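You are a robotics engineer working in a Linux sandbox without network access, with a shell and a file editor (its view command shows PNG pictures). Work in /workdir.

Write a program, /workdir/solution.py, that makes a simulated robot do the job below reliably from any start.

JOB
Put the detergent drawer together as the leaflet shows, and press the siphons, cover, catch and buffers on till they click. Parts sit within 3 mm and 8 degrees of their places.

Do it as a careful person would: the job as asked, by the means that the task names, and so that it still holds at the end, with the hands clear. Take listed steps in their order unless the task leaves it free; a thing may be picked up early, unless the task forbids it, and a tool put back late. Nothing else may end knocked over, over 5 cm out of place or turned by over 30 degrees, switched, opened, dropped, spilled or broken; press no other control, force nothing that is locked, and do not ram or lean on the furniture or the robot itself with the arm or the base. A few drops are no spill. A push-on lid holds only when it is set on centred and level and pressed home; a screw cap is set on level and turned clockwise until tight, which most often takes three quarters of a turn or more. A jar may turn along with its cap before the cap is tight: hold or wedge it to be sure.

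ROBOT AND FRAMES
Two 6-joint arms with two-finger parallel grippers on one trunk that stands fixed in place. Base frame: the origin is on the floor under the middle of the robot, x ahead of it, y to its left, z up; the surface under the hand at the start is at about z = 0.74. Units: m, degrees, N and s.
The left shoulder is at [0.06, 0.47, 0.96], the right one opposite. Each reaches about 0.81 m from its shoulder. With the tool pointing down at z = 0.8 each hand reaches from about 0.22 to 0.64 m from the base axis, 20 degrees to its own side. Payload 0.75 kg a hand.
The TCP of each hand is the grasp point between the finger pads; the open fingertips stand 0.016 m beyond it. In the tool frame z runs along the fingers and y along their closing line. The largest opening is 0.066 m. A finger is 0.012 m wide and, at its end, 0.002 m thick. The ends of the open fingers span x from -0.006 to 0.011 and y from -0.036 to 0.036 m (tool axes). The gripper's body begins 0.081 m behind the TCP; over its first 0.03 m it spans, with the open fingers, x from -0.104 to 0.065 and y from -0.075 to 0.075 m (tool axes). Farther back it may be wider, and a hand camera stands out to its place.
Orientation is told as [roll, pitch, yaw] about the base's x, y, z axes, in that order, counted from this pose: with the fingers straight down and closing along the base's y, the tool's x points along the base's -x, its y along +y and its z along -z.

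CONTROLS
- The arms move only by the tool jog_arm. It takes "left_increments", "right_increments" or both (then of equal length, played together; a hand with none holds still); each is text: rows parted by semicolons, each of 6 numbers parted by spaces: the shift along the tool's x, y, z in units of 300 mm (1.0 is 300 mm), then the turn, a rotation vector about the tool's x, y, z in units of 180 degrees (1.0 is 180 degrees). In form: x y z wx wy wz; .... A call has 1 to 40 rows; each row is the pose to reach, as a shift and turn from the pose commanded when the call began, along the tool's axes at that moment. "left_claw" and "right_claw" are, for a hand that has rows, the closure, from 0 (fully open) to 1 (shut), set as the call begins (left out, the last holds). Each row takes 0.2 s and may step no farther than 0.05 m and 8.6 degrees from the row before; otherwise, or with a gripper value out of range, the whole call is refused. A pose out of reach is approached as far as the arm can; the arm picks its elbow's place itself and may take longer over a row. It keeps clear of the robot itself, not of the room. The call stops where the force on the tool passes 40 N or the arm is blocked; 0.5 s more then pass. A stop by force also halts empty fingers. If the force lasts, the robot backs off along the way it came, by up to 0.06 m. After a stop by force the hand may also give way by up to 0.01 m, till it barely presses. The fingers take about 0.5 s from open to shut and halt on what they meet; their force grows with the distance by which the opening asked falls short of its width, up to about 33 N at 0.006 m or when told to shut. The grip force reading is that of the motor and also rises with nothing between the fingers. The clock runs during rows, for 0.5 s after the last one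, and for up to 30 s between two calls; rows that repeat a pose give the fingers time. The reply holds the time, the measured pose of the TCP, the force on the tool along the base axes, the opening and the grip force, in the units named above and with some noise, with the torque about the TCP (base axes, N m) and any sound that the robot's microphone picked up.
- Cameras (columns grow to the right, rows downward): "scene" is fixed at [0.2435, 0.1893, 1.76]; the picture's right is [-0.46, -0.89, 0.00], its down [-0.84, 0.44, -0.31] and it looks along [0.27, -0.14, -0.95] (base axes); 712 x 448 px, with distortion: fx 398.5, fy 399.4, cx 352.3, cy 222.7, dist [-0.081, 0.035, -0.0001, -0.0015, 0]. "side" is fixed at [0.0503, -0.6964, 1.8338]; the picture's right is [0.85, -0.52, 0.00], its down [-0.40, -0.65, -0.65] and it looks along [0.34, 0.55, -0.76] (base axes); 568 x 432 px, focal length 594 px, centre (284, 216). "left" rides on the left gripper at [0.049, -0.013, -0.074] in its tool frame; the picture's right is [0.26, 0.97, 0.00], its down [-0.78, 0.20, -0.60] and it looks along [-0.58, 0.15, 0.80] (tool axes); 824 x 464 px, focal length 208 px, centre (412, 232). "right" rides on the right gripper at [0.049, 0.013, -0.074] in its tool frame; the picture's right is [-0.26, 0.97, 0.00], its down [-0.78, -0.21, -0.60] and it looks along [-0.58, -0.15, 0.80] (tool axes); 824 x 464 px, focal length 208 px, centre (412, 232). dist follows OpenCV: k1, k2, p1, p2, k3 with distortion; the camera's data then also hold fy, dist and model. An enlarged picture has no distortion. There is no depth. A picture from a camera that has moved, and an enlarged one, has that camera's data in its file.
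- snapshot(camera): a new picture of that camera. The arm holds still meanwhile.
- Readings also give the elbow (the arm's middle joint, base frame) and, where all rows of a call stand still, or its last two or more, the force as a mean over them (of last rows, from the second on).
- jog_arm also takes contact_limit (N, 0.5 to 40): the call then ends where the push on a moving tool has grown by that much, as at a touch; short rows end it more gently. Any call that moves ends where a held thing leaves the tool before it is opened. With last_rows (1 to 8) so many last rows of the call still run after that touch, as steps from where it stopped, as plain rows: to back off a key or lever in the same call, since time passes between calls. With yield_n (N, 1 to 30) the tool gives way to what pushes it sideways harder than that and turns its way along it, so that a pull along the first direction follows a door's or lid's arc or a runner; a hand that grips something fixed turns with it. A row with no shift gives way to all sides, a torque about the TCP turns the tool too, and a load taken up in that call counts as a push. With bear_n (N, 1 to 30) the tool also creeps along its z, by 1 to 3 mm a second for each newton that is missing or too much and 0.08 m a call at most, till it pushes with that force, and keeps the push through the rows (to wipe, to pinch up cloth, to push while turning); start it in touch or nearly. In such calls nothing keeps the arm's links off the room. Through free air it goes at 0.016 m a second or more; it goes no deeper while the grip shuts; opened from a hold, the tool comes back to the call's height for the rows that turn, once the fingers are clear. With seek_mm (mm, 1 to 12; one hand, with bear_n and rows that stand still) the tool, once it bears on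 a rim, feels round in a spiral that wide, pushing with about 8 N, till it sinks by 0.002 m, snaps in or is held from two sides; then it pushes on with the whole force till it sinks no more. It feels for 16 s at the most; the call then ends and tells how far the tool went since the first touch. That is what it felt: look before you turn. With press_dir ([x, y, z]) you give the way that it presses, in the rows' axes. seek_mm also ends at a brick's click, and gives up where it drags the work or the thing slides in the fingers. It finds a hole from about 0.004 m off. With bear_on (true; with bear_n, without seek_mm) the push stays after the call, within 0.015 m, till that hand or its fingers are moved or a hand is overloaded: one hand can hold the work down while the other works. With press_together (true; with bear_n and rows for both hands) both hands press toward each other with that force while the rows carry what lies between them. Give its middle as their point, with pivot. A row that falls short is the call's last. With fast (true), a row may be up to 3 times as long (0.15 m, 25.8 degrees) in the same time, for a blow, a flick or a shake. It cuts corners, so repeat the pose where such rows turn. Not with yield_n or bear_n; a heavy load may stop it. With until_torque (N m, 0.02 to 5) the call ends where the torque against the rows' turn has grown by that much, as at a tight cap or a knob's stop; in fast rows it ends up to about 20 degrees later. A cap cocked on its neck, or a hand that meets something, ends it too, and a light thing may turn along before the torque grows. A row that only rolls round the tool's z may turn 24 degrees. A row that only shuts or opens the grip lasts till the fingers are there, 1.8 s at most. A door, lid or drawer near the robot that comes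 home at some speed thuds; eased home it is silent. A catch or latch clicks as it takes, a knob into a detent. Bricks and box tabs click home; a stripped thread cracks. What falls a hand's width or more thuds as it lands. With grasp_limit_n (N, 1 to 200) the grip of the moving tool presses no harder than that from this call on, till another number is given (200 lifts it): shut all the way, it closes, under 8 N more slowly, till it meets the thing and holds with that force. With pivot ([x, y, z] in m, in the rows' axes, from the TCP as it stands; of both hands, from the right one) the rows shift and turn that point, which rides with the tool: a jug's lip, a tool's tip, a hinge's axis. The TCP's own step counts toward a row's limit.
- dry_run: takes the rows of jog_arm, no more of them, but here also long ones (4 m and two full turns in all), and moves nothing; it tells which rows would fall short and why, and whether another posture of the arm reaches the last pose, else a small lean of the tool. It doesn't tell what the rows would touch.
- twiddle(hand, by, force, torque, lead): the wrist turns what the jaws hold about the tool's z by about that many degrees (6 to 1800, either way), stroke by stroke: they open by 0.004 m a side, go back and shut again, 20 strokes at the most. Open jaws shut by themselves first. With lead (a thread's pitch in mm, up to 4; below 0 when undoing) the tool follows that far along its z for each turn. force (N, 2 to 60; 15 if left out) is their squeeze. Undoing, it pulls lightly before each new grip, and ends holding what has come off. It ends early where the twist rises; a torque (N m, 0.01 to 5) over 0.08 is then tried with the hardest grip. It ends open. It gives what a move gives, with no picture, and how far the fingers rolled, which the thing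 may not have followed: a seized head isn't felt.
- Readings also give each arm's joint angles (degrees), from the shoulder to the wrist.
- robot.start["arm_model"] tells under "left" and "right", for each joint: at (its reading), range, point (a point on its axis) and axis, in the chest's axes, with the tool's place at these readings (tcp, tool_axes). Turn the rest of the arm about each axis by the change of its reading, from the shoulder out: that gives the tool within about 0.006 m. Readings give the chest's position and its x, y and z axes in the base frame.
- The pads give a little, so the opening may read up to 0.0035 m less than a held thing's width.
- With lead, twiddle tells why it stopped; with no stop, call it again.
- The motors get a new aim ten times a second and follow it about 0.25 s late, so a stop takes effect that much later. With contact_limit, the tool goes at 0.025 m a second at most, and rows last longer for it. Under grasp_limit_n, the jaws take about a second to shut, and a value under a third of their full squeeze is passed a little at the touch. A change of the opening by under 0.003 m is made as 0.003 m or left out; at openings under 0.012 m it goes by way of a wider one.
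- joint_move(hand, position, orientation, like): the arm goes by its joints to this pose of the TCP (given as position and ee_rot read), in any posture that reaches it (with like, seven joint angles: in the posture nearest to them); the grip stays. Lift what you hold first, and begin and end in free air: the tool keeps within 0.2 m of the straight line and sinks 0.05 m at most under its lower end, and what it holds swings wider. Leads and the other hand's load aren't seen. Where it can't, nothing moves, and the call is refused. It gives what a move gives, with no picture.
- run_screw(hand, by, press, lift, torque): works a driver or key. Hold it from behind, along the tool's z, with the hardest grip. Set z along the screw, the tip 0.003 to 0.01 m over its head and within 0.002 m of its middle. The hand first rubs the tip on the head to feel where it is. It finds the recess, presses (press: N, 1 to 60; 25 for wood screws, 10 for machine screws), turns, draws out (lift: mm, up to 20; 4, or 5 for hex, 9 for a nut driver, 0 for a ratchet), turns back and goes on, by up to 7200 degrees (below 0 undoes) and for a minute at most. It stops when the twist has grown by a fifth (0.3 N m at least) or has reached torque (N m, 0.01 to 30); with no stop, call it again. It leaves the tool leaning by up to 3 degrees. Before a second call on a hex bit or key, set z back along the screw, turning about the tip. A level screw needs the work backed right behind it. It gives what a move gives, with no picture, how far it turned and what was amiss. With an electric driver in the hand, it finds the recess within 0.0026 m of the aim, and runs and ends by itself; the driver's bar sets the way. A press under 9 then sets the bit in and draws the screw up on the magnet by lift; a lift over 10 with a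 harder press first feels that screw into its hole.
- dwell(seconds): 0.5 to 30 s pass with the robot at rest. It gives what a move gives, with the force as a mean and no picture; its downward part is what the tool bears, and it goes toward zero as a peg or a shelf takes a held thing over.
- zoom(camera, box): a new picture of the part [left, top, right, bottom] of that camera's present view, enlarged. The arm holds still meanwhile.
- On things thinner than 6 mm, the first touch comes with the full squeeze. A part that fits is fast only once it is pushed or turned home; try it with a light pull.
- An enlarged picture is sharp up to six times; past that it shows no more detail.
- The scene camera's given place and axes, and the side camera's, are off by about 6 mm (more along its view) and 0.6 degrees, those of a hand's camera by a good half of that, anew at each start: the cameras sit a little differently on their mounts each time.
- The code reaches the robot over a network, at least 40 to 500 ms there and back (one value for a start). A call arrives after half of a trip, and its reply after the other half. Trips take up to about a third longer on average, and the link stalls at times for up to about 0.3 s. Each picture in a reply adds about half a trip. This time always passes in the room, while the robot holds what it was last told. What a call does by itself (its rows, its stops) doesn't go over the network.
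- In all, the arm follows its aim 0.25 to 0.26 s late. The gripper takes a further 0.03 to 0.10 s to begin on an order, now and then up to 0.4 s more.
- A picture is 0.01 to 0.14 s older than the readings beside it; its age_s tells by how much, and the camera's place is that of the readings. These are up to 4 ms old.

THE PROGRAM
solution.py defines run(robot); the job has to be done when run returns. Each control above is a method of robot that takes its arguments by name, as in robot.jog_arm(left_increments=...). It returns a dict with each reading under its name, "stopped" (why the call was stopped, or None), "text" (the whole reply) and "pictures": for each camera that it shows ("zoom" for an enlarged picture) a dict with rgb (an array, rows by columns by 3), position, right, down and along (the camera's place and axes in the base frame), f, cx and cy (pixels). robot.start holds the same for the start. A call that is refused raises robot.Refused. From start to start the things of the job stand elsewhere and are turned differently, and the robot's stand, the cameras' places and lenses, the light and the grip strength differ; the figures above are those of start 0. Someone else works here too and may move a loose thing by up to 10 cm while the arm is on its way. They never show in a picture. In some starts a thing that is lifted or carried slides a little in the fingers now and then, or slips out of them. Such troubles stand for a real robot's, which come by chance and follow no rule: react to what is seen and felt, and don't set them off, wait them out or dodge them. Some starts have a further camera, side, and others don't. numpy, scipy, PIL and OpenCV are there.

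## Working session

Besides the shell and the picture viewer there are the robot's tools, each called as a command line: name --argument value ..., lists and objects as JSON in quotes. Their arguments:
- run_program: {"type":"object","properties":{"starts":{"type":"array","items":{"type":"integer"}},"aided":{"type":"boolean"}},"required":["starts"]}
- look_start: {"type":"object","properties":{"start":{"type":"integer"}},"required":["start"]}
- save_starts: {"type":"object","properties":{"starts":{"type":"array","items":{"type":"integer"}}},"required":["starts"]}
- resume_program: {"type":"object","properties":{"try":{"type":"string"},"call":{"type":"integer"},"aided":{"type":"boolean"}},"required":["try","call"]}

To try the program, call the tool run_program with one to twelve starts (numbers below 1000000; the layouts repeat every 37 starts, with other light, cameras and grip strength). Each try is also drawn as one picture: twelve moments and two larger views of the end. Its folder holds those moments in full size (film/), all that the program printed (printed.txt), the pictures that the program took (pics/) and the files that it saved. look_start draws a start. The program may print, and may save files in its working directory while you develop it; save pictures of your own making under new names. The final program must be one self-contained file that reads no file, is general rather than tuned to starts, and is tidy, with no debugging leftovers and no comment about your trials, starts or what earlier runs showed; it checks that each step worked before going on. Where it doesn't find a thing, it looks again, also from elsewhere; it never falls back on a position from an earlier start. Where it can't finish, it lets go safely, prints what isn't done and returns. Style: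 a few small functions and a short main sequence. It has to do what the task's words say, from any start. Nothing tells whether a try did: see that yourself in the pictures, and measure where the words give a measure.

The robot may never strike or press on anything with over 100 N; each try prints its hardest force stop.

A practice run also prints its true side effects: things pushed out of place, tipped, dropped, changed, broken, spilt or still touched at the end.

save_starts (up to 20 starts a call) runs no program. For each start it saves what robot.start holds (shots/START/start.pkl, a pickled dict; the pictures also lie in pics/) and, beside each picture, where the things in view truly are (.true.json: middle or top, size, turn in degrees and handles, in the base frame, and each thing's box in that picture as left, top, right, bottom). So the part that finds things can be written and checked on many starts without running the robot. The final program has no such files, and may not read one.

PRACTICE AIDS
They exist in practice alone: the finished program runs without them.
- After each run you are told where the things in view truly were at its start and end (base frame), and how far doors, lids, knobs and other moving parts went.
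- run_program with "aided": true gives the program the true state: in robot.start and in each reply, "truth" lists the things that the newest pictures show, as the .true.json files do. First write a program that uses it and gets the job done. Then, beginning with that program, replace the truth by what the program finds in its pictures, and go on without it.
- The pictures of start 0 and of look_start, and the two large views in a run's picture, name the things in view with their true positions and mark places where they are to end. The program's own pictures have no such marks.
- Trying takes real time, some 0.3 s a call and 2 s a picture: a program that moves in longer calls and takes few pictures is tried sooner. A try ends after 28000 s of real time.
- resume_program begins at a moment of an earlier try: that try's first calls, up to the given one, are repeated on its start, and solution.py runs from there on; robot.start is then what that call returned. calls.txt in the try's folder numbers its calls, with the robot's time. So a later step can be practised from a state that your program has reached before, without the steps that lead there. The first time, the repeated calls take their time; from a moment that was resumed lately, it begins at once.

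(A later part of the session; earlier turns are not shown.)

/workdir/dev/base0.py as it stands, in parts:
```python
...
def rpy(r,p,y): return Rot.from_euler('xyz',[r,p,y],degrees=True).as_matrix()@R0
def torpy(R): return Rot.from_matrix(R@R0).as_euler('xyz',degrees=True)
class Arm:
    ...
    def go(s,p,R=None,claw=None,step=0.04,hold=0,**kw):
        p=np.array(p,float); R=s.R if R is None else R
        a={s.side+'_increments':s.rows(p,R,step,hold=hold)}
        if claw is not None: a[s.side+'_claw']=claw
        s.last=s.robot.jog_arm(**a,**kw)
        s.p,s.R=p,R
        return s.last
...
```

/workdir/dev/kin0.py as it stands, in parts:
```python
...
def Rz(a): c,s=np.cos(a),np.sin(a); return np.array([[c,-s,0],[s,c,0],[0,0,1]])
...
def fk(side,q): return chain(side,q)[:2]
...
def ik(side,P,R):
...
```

View /workdir/v/a.png

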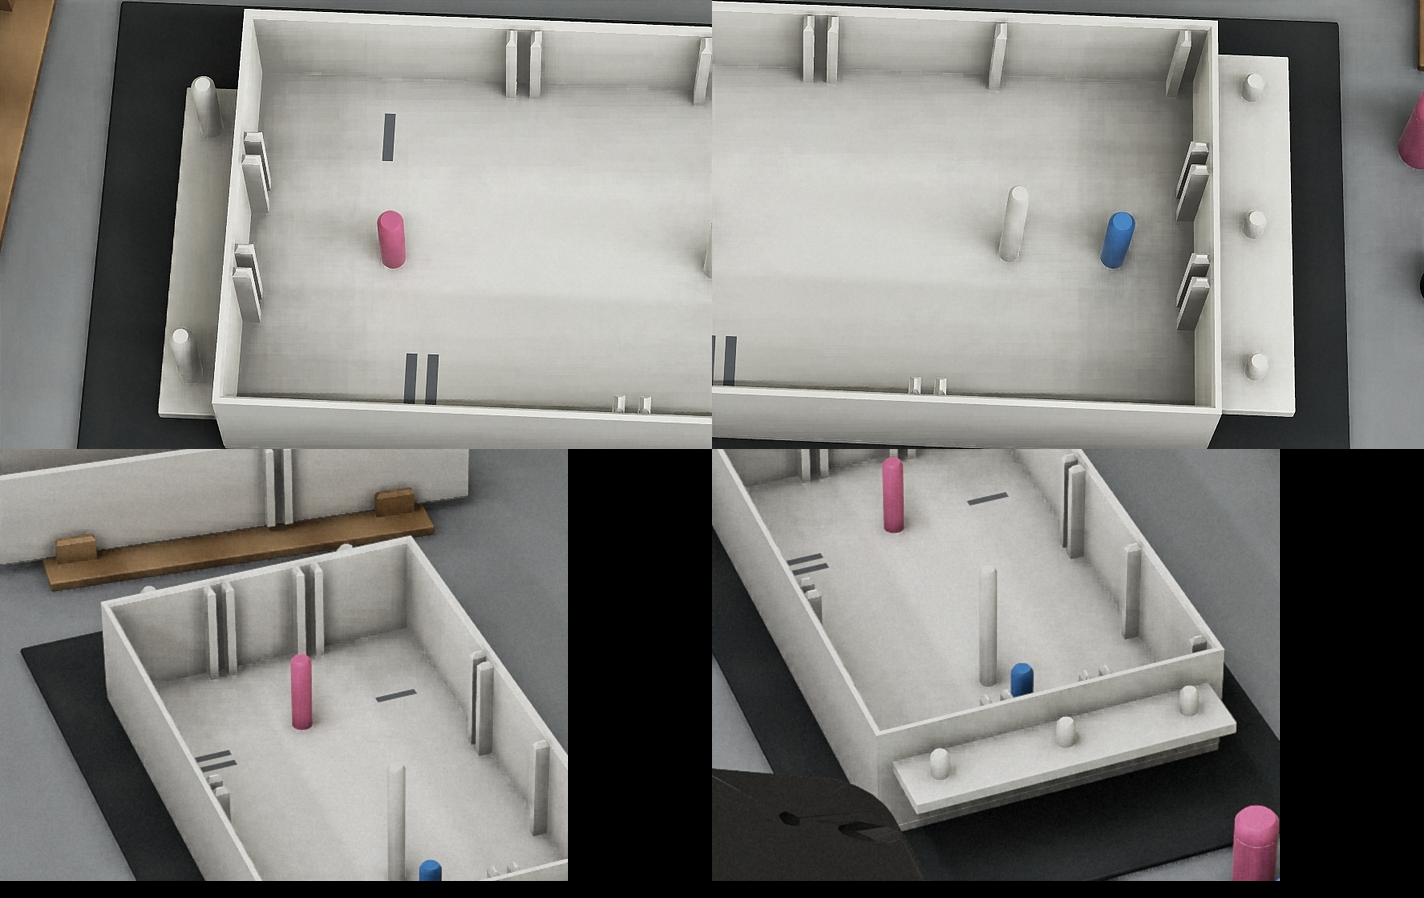

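View /workdir/v/b.png

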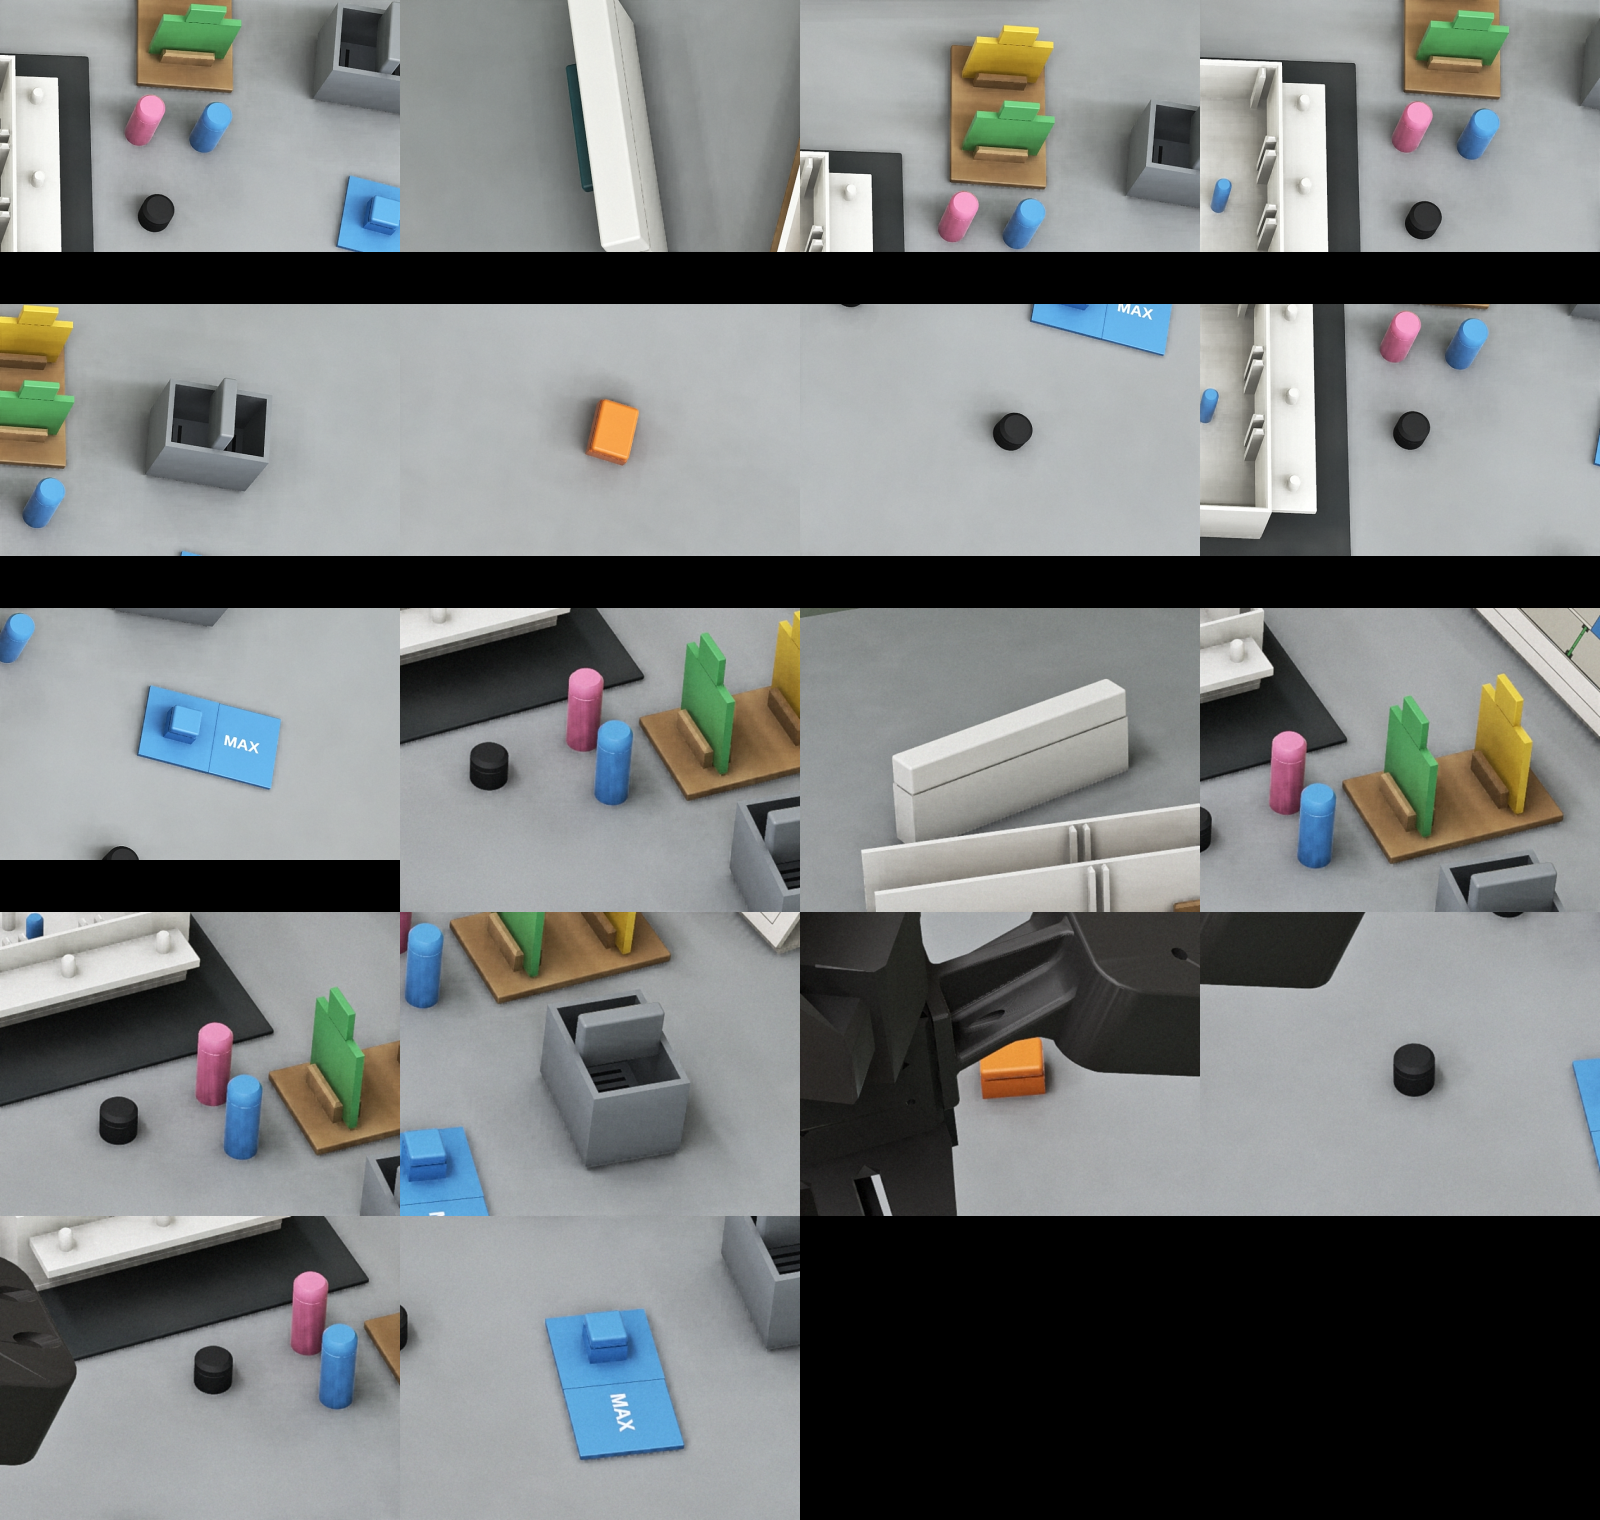

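```bash
cd /workdir && cat > dev/t2.py <<'E'
exec(open('dev/base0.py').read()); exec(open('dev/kin0.py').read())
np.set_printoptions(precision=2,suppress=True,linewidth=200)
L=pickle.load(open('runs/009_start1/out.pkl','rb'))
print(L[0]['r'])
for e in L:
    r=e['r']; q=ik('right',np.array(r['right_position']),rpy(*r['right_ee_rot'])); qc=ik('right',*e['cmd'])
    if e['tag'][0]=='j' and qc is not None:
        if e is L[0]: q0=qc
        print(e['tag'],'%.1f'%r['time_s'],np.degrees(qc-q0)[int(e['tag'][1])].round(3),np.degrees(q-q0),(np.array(r['right_position'])-e['cmd'][0])*1000)
E
python3 dev/t2.py
```

```text
{'stopped': None, 'text': "time_s: 3.8\nleft_position: [0.3439, 0.0792, 1.0204]\nleft_ee_rot: [0.9, 0.4, -0.3]\nleft_force: [-3.9, 6.5, -2.1]\nleft_ft_torque: [-0.25, -0.12, 0.02]\nleft_gripper_width: 0.066\nleft_grip_force: 0.1\nleft_joint angles: [54.1, 26.4, 0.0, 60.1, -0.1, 94.4, 53.7]\nleft_elbow: [0.17, 0.319, 1.202]\nright_position: [0.5492, -0.1185, 0.8703]\nright_ee_rot: [0.0, -29.8, 34.9]\nright_force: [-5.1, -3.4, 1.4]\nright_ft_torque: [0.19, -0.16, -0.03]\nright_gripper_width: 0.0\nright_grip_force: 26.4\nright_joint angles: [35.9, 37.1, 0.0, 76.5, -0.8, 36.7, 1.4]\nright_elbow: [0.245, -0.336, 1.1632]\nright joints allow a turn about the tool's z of: [170.0, -170.0]\nchest position: [0.0001, 0.0, 0.96]\nchest axes: [[1.0, 0.0, 0.0], [0.0, 1.0, 0.0], [0.0, 0.0, 1.0]]", 'time_s': 3.8, 'left_position': [0.3439, 0.0792, 1.0204], 'left_ee_rot': [0.9, 0.4, -0.3], 'left_force': [-3.9, 6.5, -2.1], 'left_ft_torque': [-0.25, -0.12, 0.02], 'left_gripper_width': 0.066, 'left_grip_force': 0.1, 'left_joint angles': [54.1, 26.4, 0.0, 60.1, -0.1, 94.4, 53.7], 'left_elbow': [0.17, 0.319, 1.202], 'right_position': [0.5492, -0.1185, 0.8703], 'right_ee_rot': [0.0, -29.8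, 34.9], 'right_force': [-5.1, -3.4, 1.4], 'right_ft_torque': [0.19, -0.16, -0.03], 'right_gripper_width': 0.0, 'right_grip_force': 26.4, 'right_joint angles': [35.9, 37.1, 0.0, 76.5, -0.8, 36.7, 1.4], 'right_elbow': [0.245, -0.336, 1.1632], "right joints allow a turn about the tool's z of": [170.0, -170.0], 'chest position': [0.0001, 0.0, 0.96], 'chest axes': [[1.0, 0.0, 0.0], [0.0, 1.0, 0.0], [0.0, 0.0, 1.0]]}
j0 3.8 0.0 [ 0.21  0.1  -0.32 -0.25  0.42  0.47] [-0.8  1.5  0.3]
j0 4.7 0.025 [ 0.21  0.1  -0.32 -0.25  0.42  0.47] [-0.65  1.29  0.3 ]
j0 5.5 0.05 [ 0.22  0.11 -0.34 -0.42  0.44  0.62] [-0.29  0.87  0.3 ]
j0 6.4 0.075 [ 0.22  0.16 -0.42 -0.42  0.57  0.62] [-0.24  0.66  0.1 ]
j0 7.5 0.1 [ 0.23  0.15 -0.38 -0.43  0.54  0.63] [-0.19  0.45  0.  ]
j0 8.3 0.125 [ 0.22  0.15 -0.36 -0.42  0.52  0.62] [-0.04  0.13 -0.1 ]
j0 9.2 0.15 [ 0.22  0.19 -0.41 -0.42  0.62  0.61] [ 0.02 -0.18 -0.4 ]
j0 10.1 0.175 [ 0.22  0.15 -0.29 -0.42  0.45  0.62] [ 0.17 -0.39 -0.4 ]
j0 11.0 0.2 [ 0.23  0.15 -0.32 -0.43  0.48  0.63] [ 0.32 -0.51 -0.3 ]
j0 11.8 0.225 [ 0.22  0.16 -0.35 -0.42  0.49  0.62] [ 0.58 -0.72 -0.3 ]
j0 12.7 0.25 [ 0.29  0.18 -0.37 -0.56  0.5   0.88] [ 0.53 -0.53 -0.3 ]
j0 13.6 0.275 [ 0.28  0.21 -0.45 -0.46  0.65  0.7 ] [ 0.59 -0.75 -0.4 ]
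j0 14.7 0.3 [ 0.28  0.22 -0.4  -0.06  0.58  0.12] [ 0.14 -0.26 -0.7 ]
j0 15.6 0.325 [ 0.28  0.24 -0.46 -0.05  0.52  0.28] [ 0.69 -0.27 -0.4 ]
j0 16.4 0.35 [ 0.34  0.22 -0.35 -0.11  0.33  0.39] [ 0.55  0.01 -0.6 ]
j0 17.3 0.375 [ 0.34  0.23 -0.34 -0.11  0.32  0.39] [ 0.7 -0.2 -0.7]
j1 19.0 0.0 [ 0.09 -0.   -0.41  0.26  0.11 -0.31] [0.6 2.2 2.5]
j1 19.9 0.025 [ 0.01  0.04 -0.4   0.33  0.06 -0.43] [1.03 1.72 2.36]
j1 20.8 0.05 [ 0.02  0.16 -0.38 -0.25  0.53  0.48] [ 0.36 -0.15  0.43]
j1 21.6 0.075 [ 0.05  0.18 -0.43 -0.44  0.66  0.65] [ 0.3  -0.33  0.59]
j1 22.5 0.1 [ 0.05  0.2  -0.47 -0.44  0.68  0.65] [ 0.43 -0.21  0.85]
j1 23.4 0.125 [ 0.04  0.2  -0.45 -0.43  0.65  0.64] [ 0.46 -0.28  1.01]
j1 24.2 0.15 [ 0.05  0.19 -0.41 -0.44  0.63  0.65] [ 0.39 -0.26  1.18]
j1 25.2 0.175 [ 0.05  0.19 -0.36 -0.45  0.38  0.66] [0.83 0.06 1.54]
j1 26.1 0.2 [ 0.05  0.21 -0.35 -0.45  0.35  0.66] [0.86 0.09 1.6 ]
j1 26.9 0.225 [ 0.06  0.25 -0.43 -0.45  0.49  0.67] [0.79 0.11 1.76]
j1 27.8 0.25 [ 0.05  0.24 -0.4  -0.45  0.36  0.67] [1.02 0.23 2.03]
j1 28.8 0.275 [ 0.07  0.28 -0.36 -0.47  0.28  0.7 ] [0.96 0.36 1.79]
j1 29.6 0.3 [ 0.06  0.27 -0.3  -0.47  0.23  0.69] [0.89 0.28 1.85]
j1 30.5 0.325 [ 0.07  0.29 -0.31 -0.48  0.23  0.71] [0.92 0.4  2.01]
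j1 31.4 0.35 [ 0.07  0.25 -0.21 -0.47  0.17  0.7 ] [0.76 0.23 2.18]
j1 32.3 0.375 [ 0.08  0.27 -0.23 -0.48  0.17  0.72] [0.79 0.35 2.34]
j2 34.0 0.0 [ 0.07  0.32 -0.77 -0.14  0.45  0.26] [1.4 1.6 0.9]
j2 34.9 0.025 [ 0.07  0.3  -0.52 -0.13  0.42  0.25] [ 0.6   0.97 -0.34]
j2 35.8 0.05 [ 0.07  0.34 -0.58 -0.13  0.54  0.24] [ 0.61  0.95 -0.37]
j2 36.6 0.075 [ 0.07  0.33 -0.54 -0.13  0.52  0.25] [ 0.61  1.02 -0.31]
j2 37.5 0.1 [ 0.09  0.31 -0.48 -0.14  0.46  0.28] [ 0.52  1.1  -0.35]
j2 38.4 0.125 [ 0.1   0.27 -0.36 -0.15  0.39  0.29] [ 0.32  1.07 -0.38]
j2 39.2 0.15 [ 0.1   0.32 -0.44 -0.15  0.52  0.3 ] [ 0.33  1.15 -0.42]
j2 40.1 0.175 [ 0.07  0.31 -0.21 -0.04  0.3   0.09] [ 0.13  0.82 -1.26]
j2 41.0 0.2 [ 0.08  0.29 -0.16 -0.14  0.27  0.27] [ 0.14  0.8  -1.2 ]
j2 41.9 0.225 [ 0.1   0.31 -0.18 -0.15  0.37  0.3 ] [-0.06  0.87 -1.23]
j2 42.7 0.25 [ 0.1   0.32 -0.17 -0.15  0.36  0.3 ] [ 0.05  0.95 -1.17]
j2 43.6 0.275 [ 0.1   0.32 -0.17 -0.15  0.35  0.3 ] [ 0.15  1.03 -1.11]
j2 44.5 0.3 [ 0.12  0.33 -0.15 -0.17  0.33  0.33] [ 0.16  1.2  -1.04]
j2 45.4 0.325 [ 0.12  0.33 -0.15 -0.17  0.33  0.33] [ 0.26  1.28 -0.88]
j2 46.2 0.35 [ 0.13  0.32 -0.12 -0.17  0.3   0.34] [ 0.27  1.35 -0.82]
j2 47.1 0.375 [ 0.1   0.33  0.03 -0.16  0.24  0.31] [-0.03  0.93 -1.66]
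j4 48.8 0.0 [ 0.1   0.36 -0.15  0.09  0.08  0.19] [-0.8  1.  -3. ]
j4 49.7 0.025 [ 0.1   0.36 -0.15  0.09  0.1   0.19] [-0.74  1.04 -2.86]
j4 50.6 0.05 [ 0.1   0.36 -0.15  0.09  0.1   0.19] [-0.68  1.09 -2.81]
j4 51.4 0.075 [ 0.1   0.36 -0.15  0.09  0.1   0.19] [-0.62  1.13 -2.77]
j4 52.3 0.1 [ 0.09  0.35 -0.19 -0.3   0.74  0.41] [-1.46 -0.62 -3.53]
j4 53.2 0.125 [ 0.1   0.36 -0.24 -0.3   0.78  0.41] [-1.3  -0.48 -3.38]
j4 54.0 0.15 [ 0.11  0.36 -0.27 -0.31  0.82  0.43] [-1.23 -0.33 -3.14]
j4 54.9 0.175 [ 0.1   0.37 -0.3  -0.3   0.84  0.42] [-1.07 -0.29 -3.  ]
j4 55.8 0.2 [ 0.1   0.38 -0.36 -0.3   0.88  0.42] [-0.91 -0.14 -2.85]
j4 56.6 0.225 [ 0.11  0.39 -0.38 -0.31  0.89  0.43] [-0.85  0.   -2.81]
j4 57.5 0.25 [ 0.12  0.38 -0.31 -0.32  0.83  0.45] [-0.99  0.05 -2.97]
j4 58.4 0.275 [ 0.12  0.38 -0.31 -0.32  0.83  0.45] [-0.93  0.09 -2.92]
j4 59.2 0.3 [ 0.12  0.38 -0.31 -0.32  0.83  0.45] [-0.87  0.14 -2.88]
j4 60.1 0.325 [ 0.12  0.39 -0.31 -0.32  0.82  0.45] [-0.81  0.18 -2.94]
j4 61.0 0.35 [ 0.12  0.39 -0.31 -0.32  0.82  0.45] [-0.75  0.22 -2.89]
j4 61.9 0.375 [ 0.1   0.41 -0.32 -0.21  1.11  0.43] [-1.38 -0.23 -3.45]
```

```bash
cd /workdir && cat > dev/e1.py <<'E'
def tilt(az,t,yaw):
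    a=np.radians(az); return Rot.from_rotvec(np.radians(t)*np.array([np.sin(a),-np.cos(a),0])).as_matrix()@rpy(0,0,yaw)
def run(robot):
    R=Arm(robot,'right'); log=[]; s='right'
    def rec(tag):
        r=R.last; log.append(dict(tag=tag,cmd=(R.p.copy(),R.R.copy()),r={k:v for k,v in r.items() if k not in('pictures','truth')}))
        if r['stopped']: print(tag,r['stopped'])
    robot.joint_move(hand='left',position=[0.25,0.55,1.05],orientation=[0,0,0])
    P0=np.array([0.42,-0.08,0.85]); Q=tilt(45,15,45)
    R.last=robot.joint_move(hand=s,position=P0.tolist(),orientation=torpy(Q).tolist()); R.p,R.R=P0,Q
    print(R.last['text'][-500:]); rec('jm')
    q0=ik(s,P0,Q)
    for j,amp in ((0,0.8),(1,2),(2,1.6),(3,1.2),(4,1.2)):
        for k in list(range(1,9))+list(range(7,-9,-1))+list(range(-7,1)):
            R.go(*fk(s,q0+np.radians(np.eye(6)[j]*amp*k/8))); rec('j%d'%j)
    rng=np.random.default_rng(0)
    for k in range(60):
        R.go(*fk(s,q0+np.radians(rng.normal(size=6)*[0.6,1.5,1.2,1,1,1]))); rec('rnd')
    pickle.dump(log,open('out.pkl','wb'))
E
cat dev/base0.py dev/kin0.py dev/e1.py > solution.py
```

```text
(no output)
```

run_program --starts '[1]'

```text
start 1: the program ran to its end; ended at 199 s after 222 calls; force stops 0; side effects: none; picture: runs/010_start1/film.png
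truly, at the start (base frame, m): long divider middle [0.529, 0.188, 0.768], turned 3.0 degrees; long divider middle [0.532, 0.14, 0.768], turned 3.0 degrees; liquid gate middle [0.675, -0.268, 0.776], turned -110.0 degrees; prewash baffle middle [0.72, -0.285, 0.776], turned -110.0 degrees; powder sieve middle [0.75, -0.383, 0.771], turned -96.0 degrees; drawer front middle [0.652, 0.301, 0.77], turned -97.0 degrees; blue siphon middle [0.526, -0.273, 0.76], turned -96.0 degrees; pink siphon middle [0.532, -0.314, 0.76], turned -59.0 degrees; softener cover middle [0.571, -0.405, 0.749], turned -76.0 degrees; rubber buffer middle [0.399, -0.246, 0.748], turned -63.0 degrees; rubber buffer middle [0.389, -0.316, 0.748], turned -121.0 degrees; release catch middle [0.478, -0.402, 0.749], turned -88.0 degrees; detergent drawer middle [0.55, -0.082, 0.773], turned -90.0 degrees; divider holder middle [0.531, 0.166, 0.748], turned -87.0 degrees; gate holder middle [0.697, -0.276, 0.748], turned -110.0 degrees
truly, at the end (base frame, m): long divider middle [0.529, 0.188, 0.768], turned 3.0 degrees; long divider middle [0.532, 0.14, 0.768], turned 3.0 degrees; liquid gate middle [0.675, -0.268, 0.776], turned -110.0 degrees; prewash baffle middle [0.72, -0.285, 0.776], turned -110.0 degrees; powder sieve middle [0.75, -0.383, 0.771], turned -96.0 degrees; drawer front middle [0.652, 0.301, 0.77], turned -97.0 degrees; blue siphon middle [0.526, -0.273, 0.76], turned -96.0 degrees; pink siphon middle [0.532, -0.314, 0.76], turned -59.0 degrees; softener cover middle [0.571, -0.405, 0.749], turned -76.0 degrees; rubber buffer middle [0.399, -0.246, 0.748], turned -63.0 degrees; rubber buffer middle [0.389, -0.316, 0.748], turned -121.0 degrees; release catch middle [0.478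, -0.402, 0.749], turned -88.0 degrees; detergent drawer middle [0.55, -0.082, 0.773], turned -90.0 degrees; divider holder middle [0.531, 0.166, 0.748], turned -87.0 degrees; gate holder middle [0.697, -0.276, 0.748], turned -110.0 degrees; leaflet middle [0.799, 0.014, 0.873], turned -86.0 degrees
rce: 0.0
left_joint angles: [-22.6, -28.4, 0.0, 119.4, -0.1, 90.0, -22.9]
left_elbow: [-0.0229, 0.435, 1.2519]
right_position: [0.415, -0.0854, 0.8421]
right_ee_rot: [0.1, -13.3, 44.5]
right_force: [-7.9, -8.1, 2.3]
right_ft_torque: [-0.17, 0.14, -0.01]
right_gripper_width: 0.066
right_grip_force: 0.0
right_joint angles: [47.5, 33.0, 0.0, 85.3, -0.7, 48.4, 3.3]
right_elbow: [0.204, -0.313, 1.1789]
chest position: [0.0001, 0.0, 0.96]
chest axes: [[1.0, 0.0, 0.0], [0.0, 1.0, 0.0], [0.0, 0.0, 1.0]]
```

```bash
cd /workdir && cat > dev/t2.py <<'E'
exec(open('dev/base0.py').read()); exec(open('dev/kin0.py').read())
np.set_printoptions(precision=2,suppress=True,linewidth=200)
import sys,cv2
L=pickle.load(open(sys.argv[1],'rb'))
Q=np.array([ik('right',np.array(e['r']['right_position']),rpy(*e['r']['right_ee_rot'])) for e in L]); C=np.array([ik('right',*e['cmd']) for e in L])
q0=C[0].copy(); Q=np.degrees(Q-q0); C=np.degrees(C-q0)
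W,H=1500,160; im=np.full((6*H,W,3),255,np.uint8)
for j in range(6):
    y0=H*j+H//2; cv2.line(im,(0,y0),(W,y0),(200,200,200))
    for g in (-1,1): cv2.line(im,(0,y0+g*30),(W,y0+g*30),(230,230,230))
    for A,c in ((C,(255,0,0)),(Q,(0,0,255))):
        cv2.polylines(im,[np.int32(np.c_[np.arange(len(A))*W/len(A),y0-A[:,j]*30])],False,c,1,cv2.LINE_AA)
cv2.imwrite('v/a.png',im)
E
python3 dev/t2.py runs/010_start1/out.pkl
```

```text
(no output)
```

View /workdir/v/a.png

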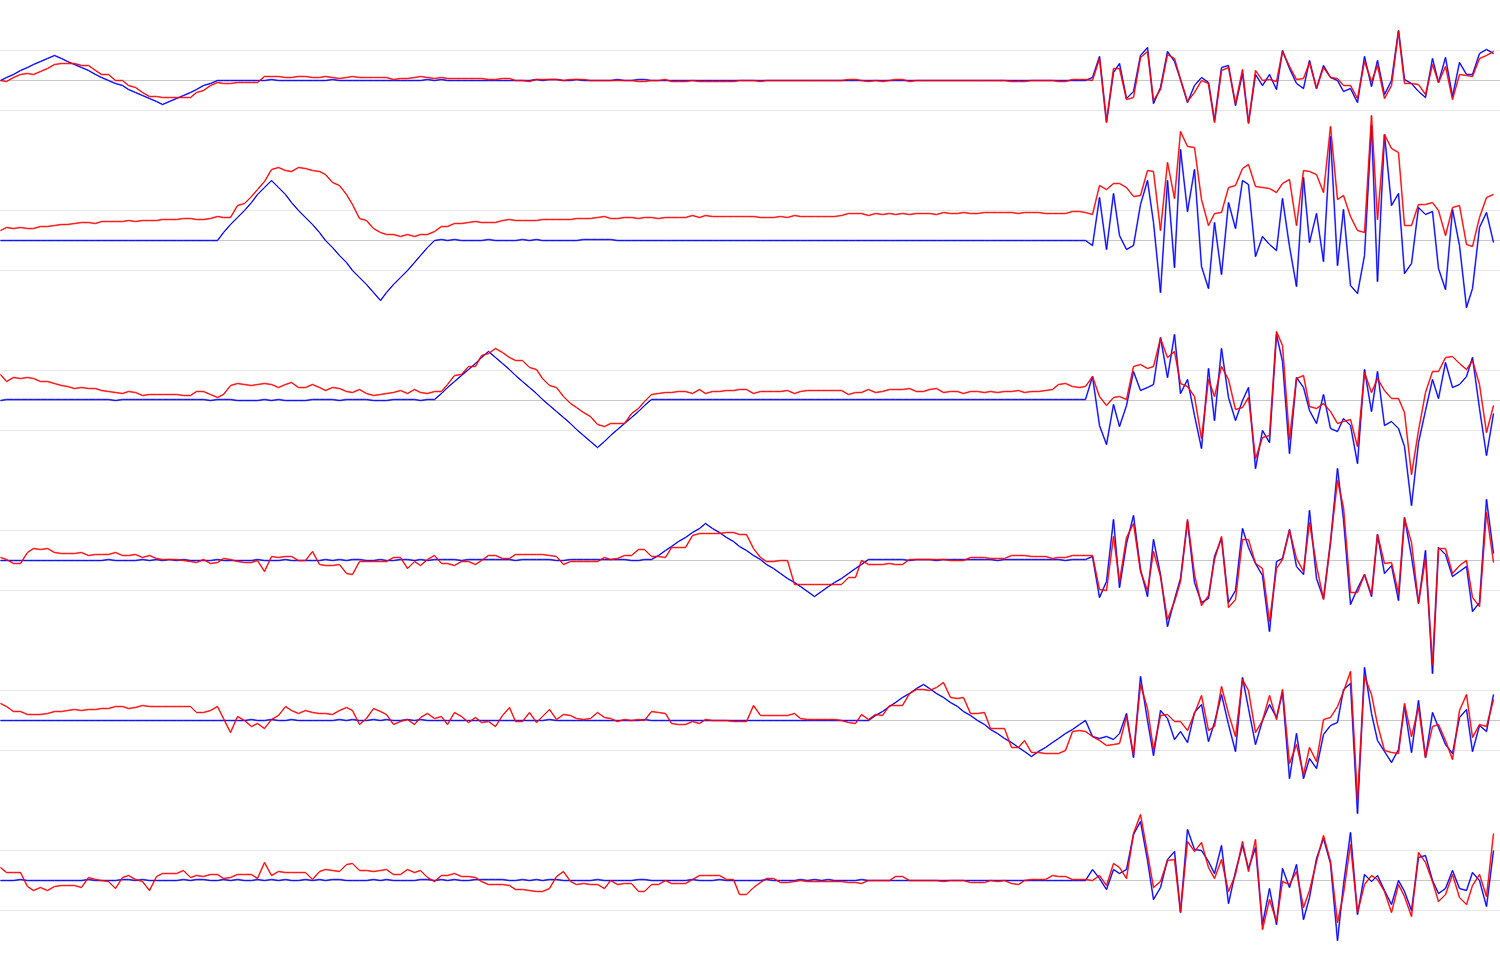

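```bash
cd /workdir && cat > dev/e2.py <<'E'
def tilt(az,t,yaw):
    a=np.radians(az); return Rot.from_rotvec(np.radians(t)*np.array([np.sin(a),-np.cos(a),0])).as_matrix()@rpy(0,0,yaw)
def kick(R,p,Q,deg=3):
    rows=[]
    for Qk in (Q@Rz(np.radians(deg)),Q):
        rows.append(np.r_[R.R.T@(p-R.p)/0.3,Rot.from_matrix(R.R.T@Qk).as_rotvec(degrees=True)/180])
    R.last=R.robot.jog_arm(**{R.side+'_increments':';'.join(' '.join('%.7f'%x for x in r) for r in rows)}); R.p,R.R=p,Q
def run(robot):
    R=Arm(robot,'right'); log=[]; s='right'
    def rec(tag):
        r=R.last; log.append(dict(tag=tag,cmd=(R.p.copy(),R.R.copy()),r={k:v for k,v in r.items() if k not in('pictures','truth')}))
        if r['stopped']: print(tag,r['stopped'])
    robot.joint_move(hand='left',position=[0.25,0.55,1.05],orientation=[0,0,0])
    P0=np.array([0.42,-0.08,0.85]); Q=tilt(45,15,45)
    R.last=robot.joint_move(hand=s,position=P0.tolist(),orientation=torpy(Q).tolist()); R.p,R.R=P0,Q
    rec('jm')
    q0=ik(s,P0,Q)
    for j,amp in ((0,0.8),(1,2),(2,1.6),(3,1.2),(4,1.2)):
        for k in list(range(1,9))+list(range(7,-9,-1))+list(range(-7,1)):
            kick(R,*fk(s,q0+np.radians(np.eye(6)[j]*amp*k/8))); rec('j%d'%j)
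    rng=np.random.default_rng(0)
    for k in range(60):
        kick(R,*fk(s,q0+np.radians(rng.normal(size=6)*[0.6,1.5,1.2,1,1,1])),2); rec('rnd')
    pickle.dump(log,open('out.pkl','wb'))
E
cat dev/base0.py dev/kin0.py dev/e2.py > solution.py
```

```text
(no output)
```

run_program --starts '[1]'

```text
start 1: the program crashed; ended at 223 s after 203 calls; force stops 0; side effects: none; picture: runs/011_start1/film.png
truly, at the start (base frame, m): long divider middle [0.529, 0.188, 0.768], turned 3.0 degrees; long divider middle [0.532, 0.14, 0.768], turned 3.0 degrees; liquid gate middle [0.675, -0.268, 0.776], turned -110.0 degrees; prewash baffle middle [0.72, -0.285, 0.776], turned -110.0 degrees; powder sieve middle [0.75, -0.383, 0.771], turned -96.0 degrees; drawer front middle [0.652, 0.301, 0.77], turned -97.0 degrees; blue siphon middle [0.526, -0.273, 0.76], turned -96.0 degrees; pink siphon middle [0.532, -0.314, 0.76], turned -59.0 degrees; softener cover middle [0.571, -0.405, 0.749], turned -76.0 degrees; rubber buffer middle [0.399, -0.246, 0.748], turned -63.0 degrees; rubber buffer middle [0.389, -0.316, 0.748], turned -121.0 degrees; release catch middle [0.478, -0.402, 0.749], turned -88.0 degrees; detergent drawer middle [0.55, -0.082, 0.773], turned -90.0 degrees; divider holder middle [0.531, 0.166, 0.748], turned -87.0 degrees; gate holder middle [0.697, -0.276, 0.748], turned -110.0 degrees
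truly, at the end (base frame, m): long divider middle [0.529, 0.188, 0.768], turned 3.0 degrees; long divider middle [0.532, 0.14, 0.768], turned 3.0 degrees; liquid gate middle [0.675, -0.268, 0.776], turned -110.0 degrees; prewash baffle middle [0.72, -0.285, 0.776], turned -110.0 degrees; powder sieve middle [0.75, -0.383, 0.771], turned -96.0 degrees; drawer front middle [0.652, 0.301, 0.77], turned -97.0 degrees; blue siphon middle [0.526, -0.273, 0.76], turned -96.0 degrees; pink siphon middle [0.532, -0.314, 0.76], turned -59.0 degrees; softener cover middle [0.571, -0.405, 0.749], turned -76.0 degrees; rubber buffer middle [0.399, -0.246, 0.748], turned -63.0 degrees; rubber buffer middle [0.389, -0.316, 0.748], turned -121.0 degrees; release catch middle [0.478, -0.402, 0.749], turned -88.0 degrees; detergent drawer middle [0.55, -0.082, 0.773], turned -90.0 degrees; divider holder middle [0.531, 0.166, 0.748], turned -87.0 degrees; gate holder middle [0.697, -0.276, 0.748], turned -110.0 degrees; leaflet middle [0.799, 0.014, 0.873], turned -86.0 degrees
Traceback (most recent call last):
  File "solution.py", line 82, in run
    kick(R,*fk(s,q0+np.radians(rng.normal(size=6)*[0.6,1.5,1.2,1,1,1])),2); rec('rnd')
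    ~~~~^^^^^^^^^^^^^^^^^^^^^^^^^^^^^^^^^^^^^^^^^^^^^^^^^^^^^^^^^^^^^^^^^^
  File "solution.py", line 66, in kick
    R.last=R.robot.jog_arm(**{R.side+'_increments':';'.join(' '.join('%.7f'%x for x in r) for r in rows)}); R.p,R.R=p,Q
           ~~~~~~~~~~~~~~~^^^^^^^^^^^^^^^^^^^^^^^^^^^^^^^^^^^^^^^^^^^^^^^^^^^^^^^^^^^^^^^^^^^^^^^^^^^^^^^^
Refused: row 1 steps farther than a row can; nothing moved
```

```bash
cd /workdir && python3 dev/t2.py runs/011_start1/out.pkl
```

```text
Traceback (most recent call last):
  File "/workdir/dev/t2.py", line 4, in <module>
    L=pickle.load(open(sys.argv[1],'rb'))
                  ~~~~^^^^^^^^^^^^^^^^^^
FileNotFoundError: [Errno 2] No such file or directory: 'runs/011_start1/out.pkl'
```

View /workdir/v/a.png

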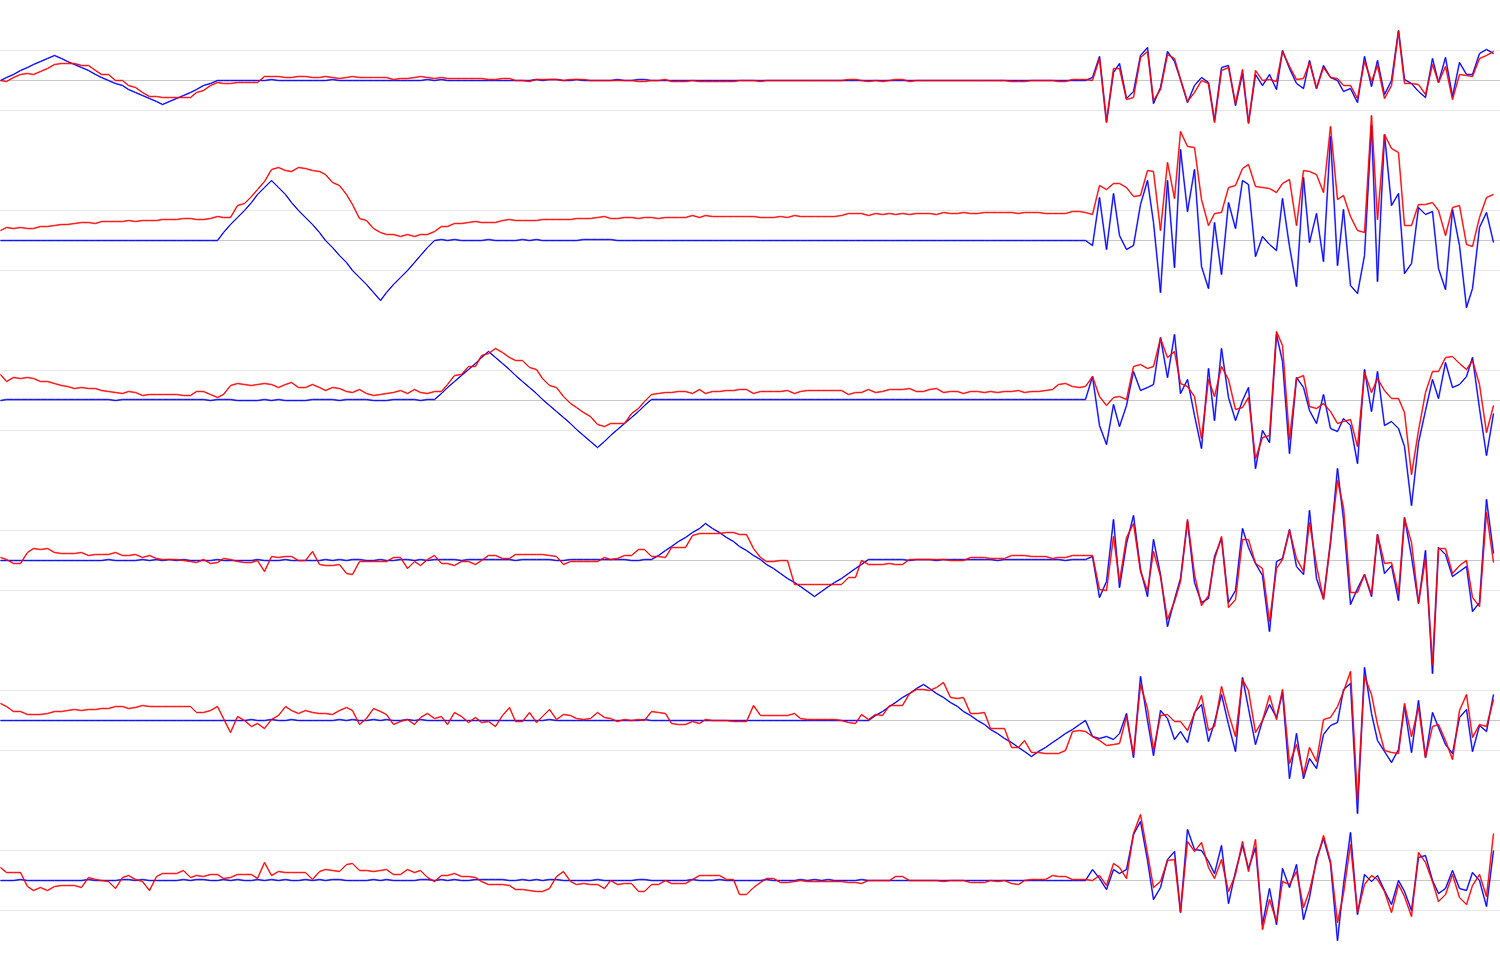

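```bash
cd /workdir && sed -i 's/rng.normal(size=6)\*\[0.6,1.5,1.2,1,1,1\]/rng.uniform(-1,1,size=6)*[0.6,1.5,1.2,1,1,0.5]/' dev/e2.py && cat dev/base0.py dev/kin0.py dev/e2.py > solution.py
```

```text
(no output)
```

run_program --starts '[1]'

```text
start 1: the program ran to its end; ended at 244 s after 222 calls; force stops 0; side effects: none; picture: runs/012_start1/film.png
truly, at the start (base frame, m): long divider middle [0.529, 0.188, 0.768], turned 3.0 degrees; long divider middle [0.532, 0.14, 0.768], turned 3.0 degrees; liquid gate middle [0.675, -0.268, 0.776], turned -110.0 degrees; prewash baffle middle [0.72, -0.285, 0.776], turned -110.0 degrees; powder sieve middle [0.75, -0.383, 0.771], turned -96.0 degrees; drawer front middle [0.652, 0.301, 0.77], turned -97.0 degrees; blue siphon middle [0.526, -0.273, 0.76], turned -96.0 degrees; pink siphon middle [0.532, -0.314, 0.76], turned -59.0 degrees; softener cover middle [0.571, -0.405, 0.749], turned -76.0 degrees; rubber buffer middle [0.399, -0.246, 0.748], turned -63.0 degrees; rubber buffer middle [0.389, -0.316, 0.748], turned -121.0 degrees; release catch middle [0.478, -0.402, 0.749], turned -88.0 degrees; detergent drawer middle [0.55, -0.082, 0.773], turned -90.0 degrees; divider holder middle [0.531, 0.166, 0.748], turned -87.0 degrees; gate holder middle [0.697, -0.276, 0.748], turned -110.0 degrees
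truly, at the end (base frame, m): long divider middle [0.529, 0.188, 0.768], turned 3.0 degrees; long divider middle [0.532, 0.14, 0.768], turned 3.0 degrees; liquid gate middle [0.675, -0.268, 0.776], turned -110.0 degrees; prewash baffle middle [0.72, -0.285, 0.776], turned -110.0 degrees; powder sieve middle [0.75, -0.383, 0.771], turned -96.0 degrees; drawer front middle [0.652, 0.301, 0.77], turned -97.0 degrees; blue siphon middle [0.526, -0.273, 0.76], turned -96.0 degrees; pink siphon middle [0.532, -0.314, 0.76], turned -59.0 degrees; softener cover middle [0.571, -0.405, 0.749], turned -76.0 degrees; rubber buffer middle [0.399, -0.246, 0.748], turned -63.0 degrees; rubber buffer middle [0.389, -0.316, 0.748], turned -121.0 degrees; release catch middle [0.478, -0.402, 0.749], turned -88.0 degrees; detergent drawer middle [0.55, -0.082, 0.773], turned -90.0 degrees; divider holder middle [0.531, 0.166, 0.748], turned -87.0 degrees; gate holder middle [0.697, -0.276, 0.748], turned -110.0 degrees; leaflet middle [0.799, 0.014, 0.873], turned -86.0 degrees
```

```bash
cd /workdir && python3 dev/t2.py runs/012_start1/out.pkl
```

```text
(no output)
```

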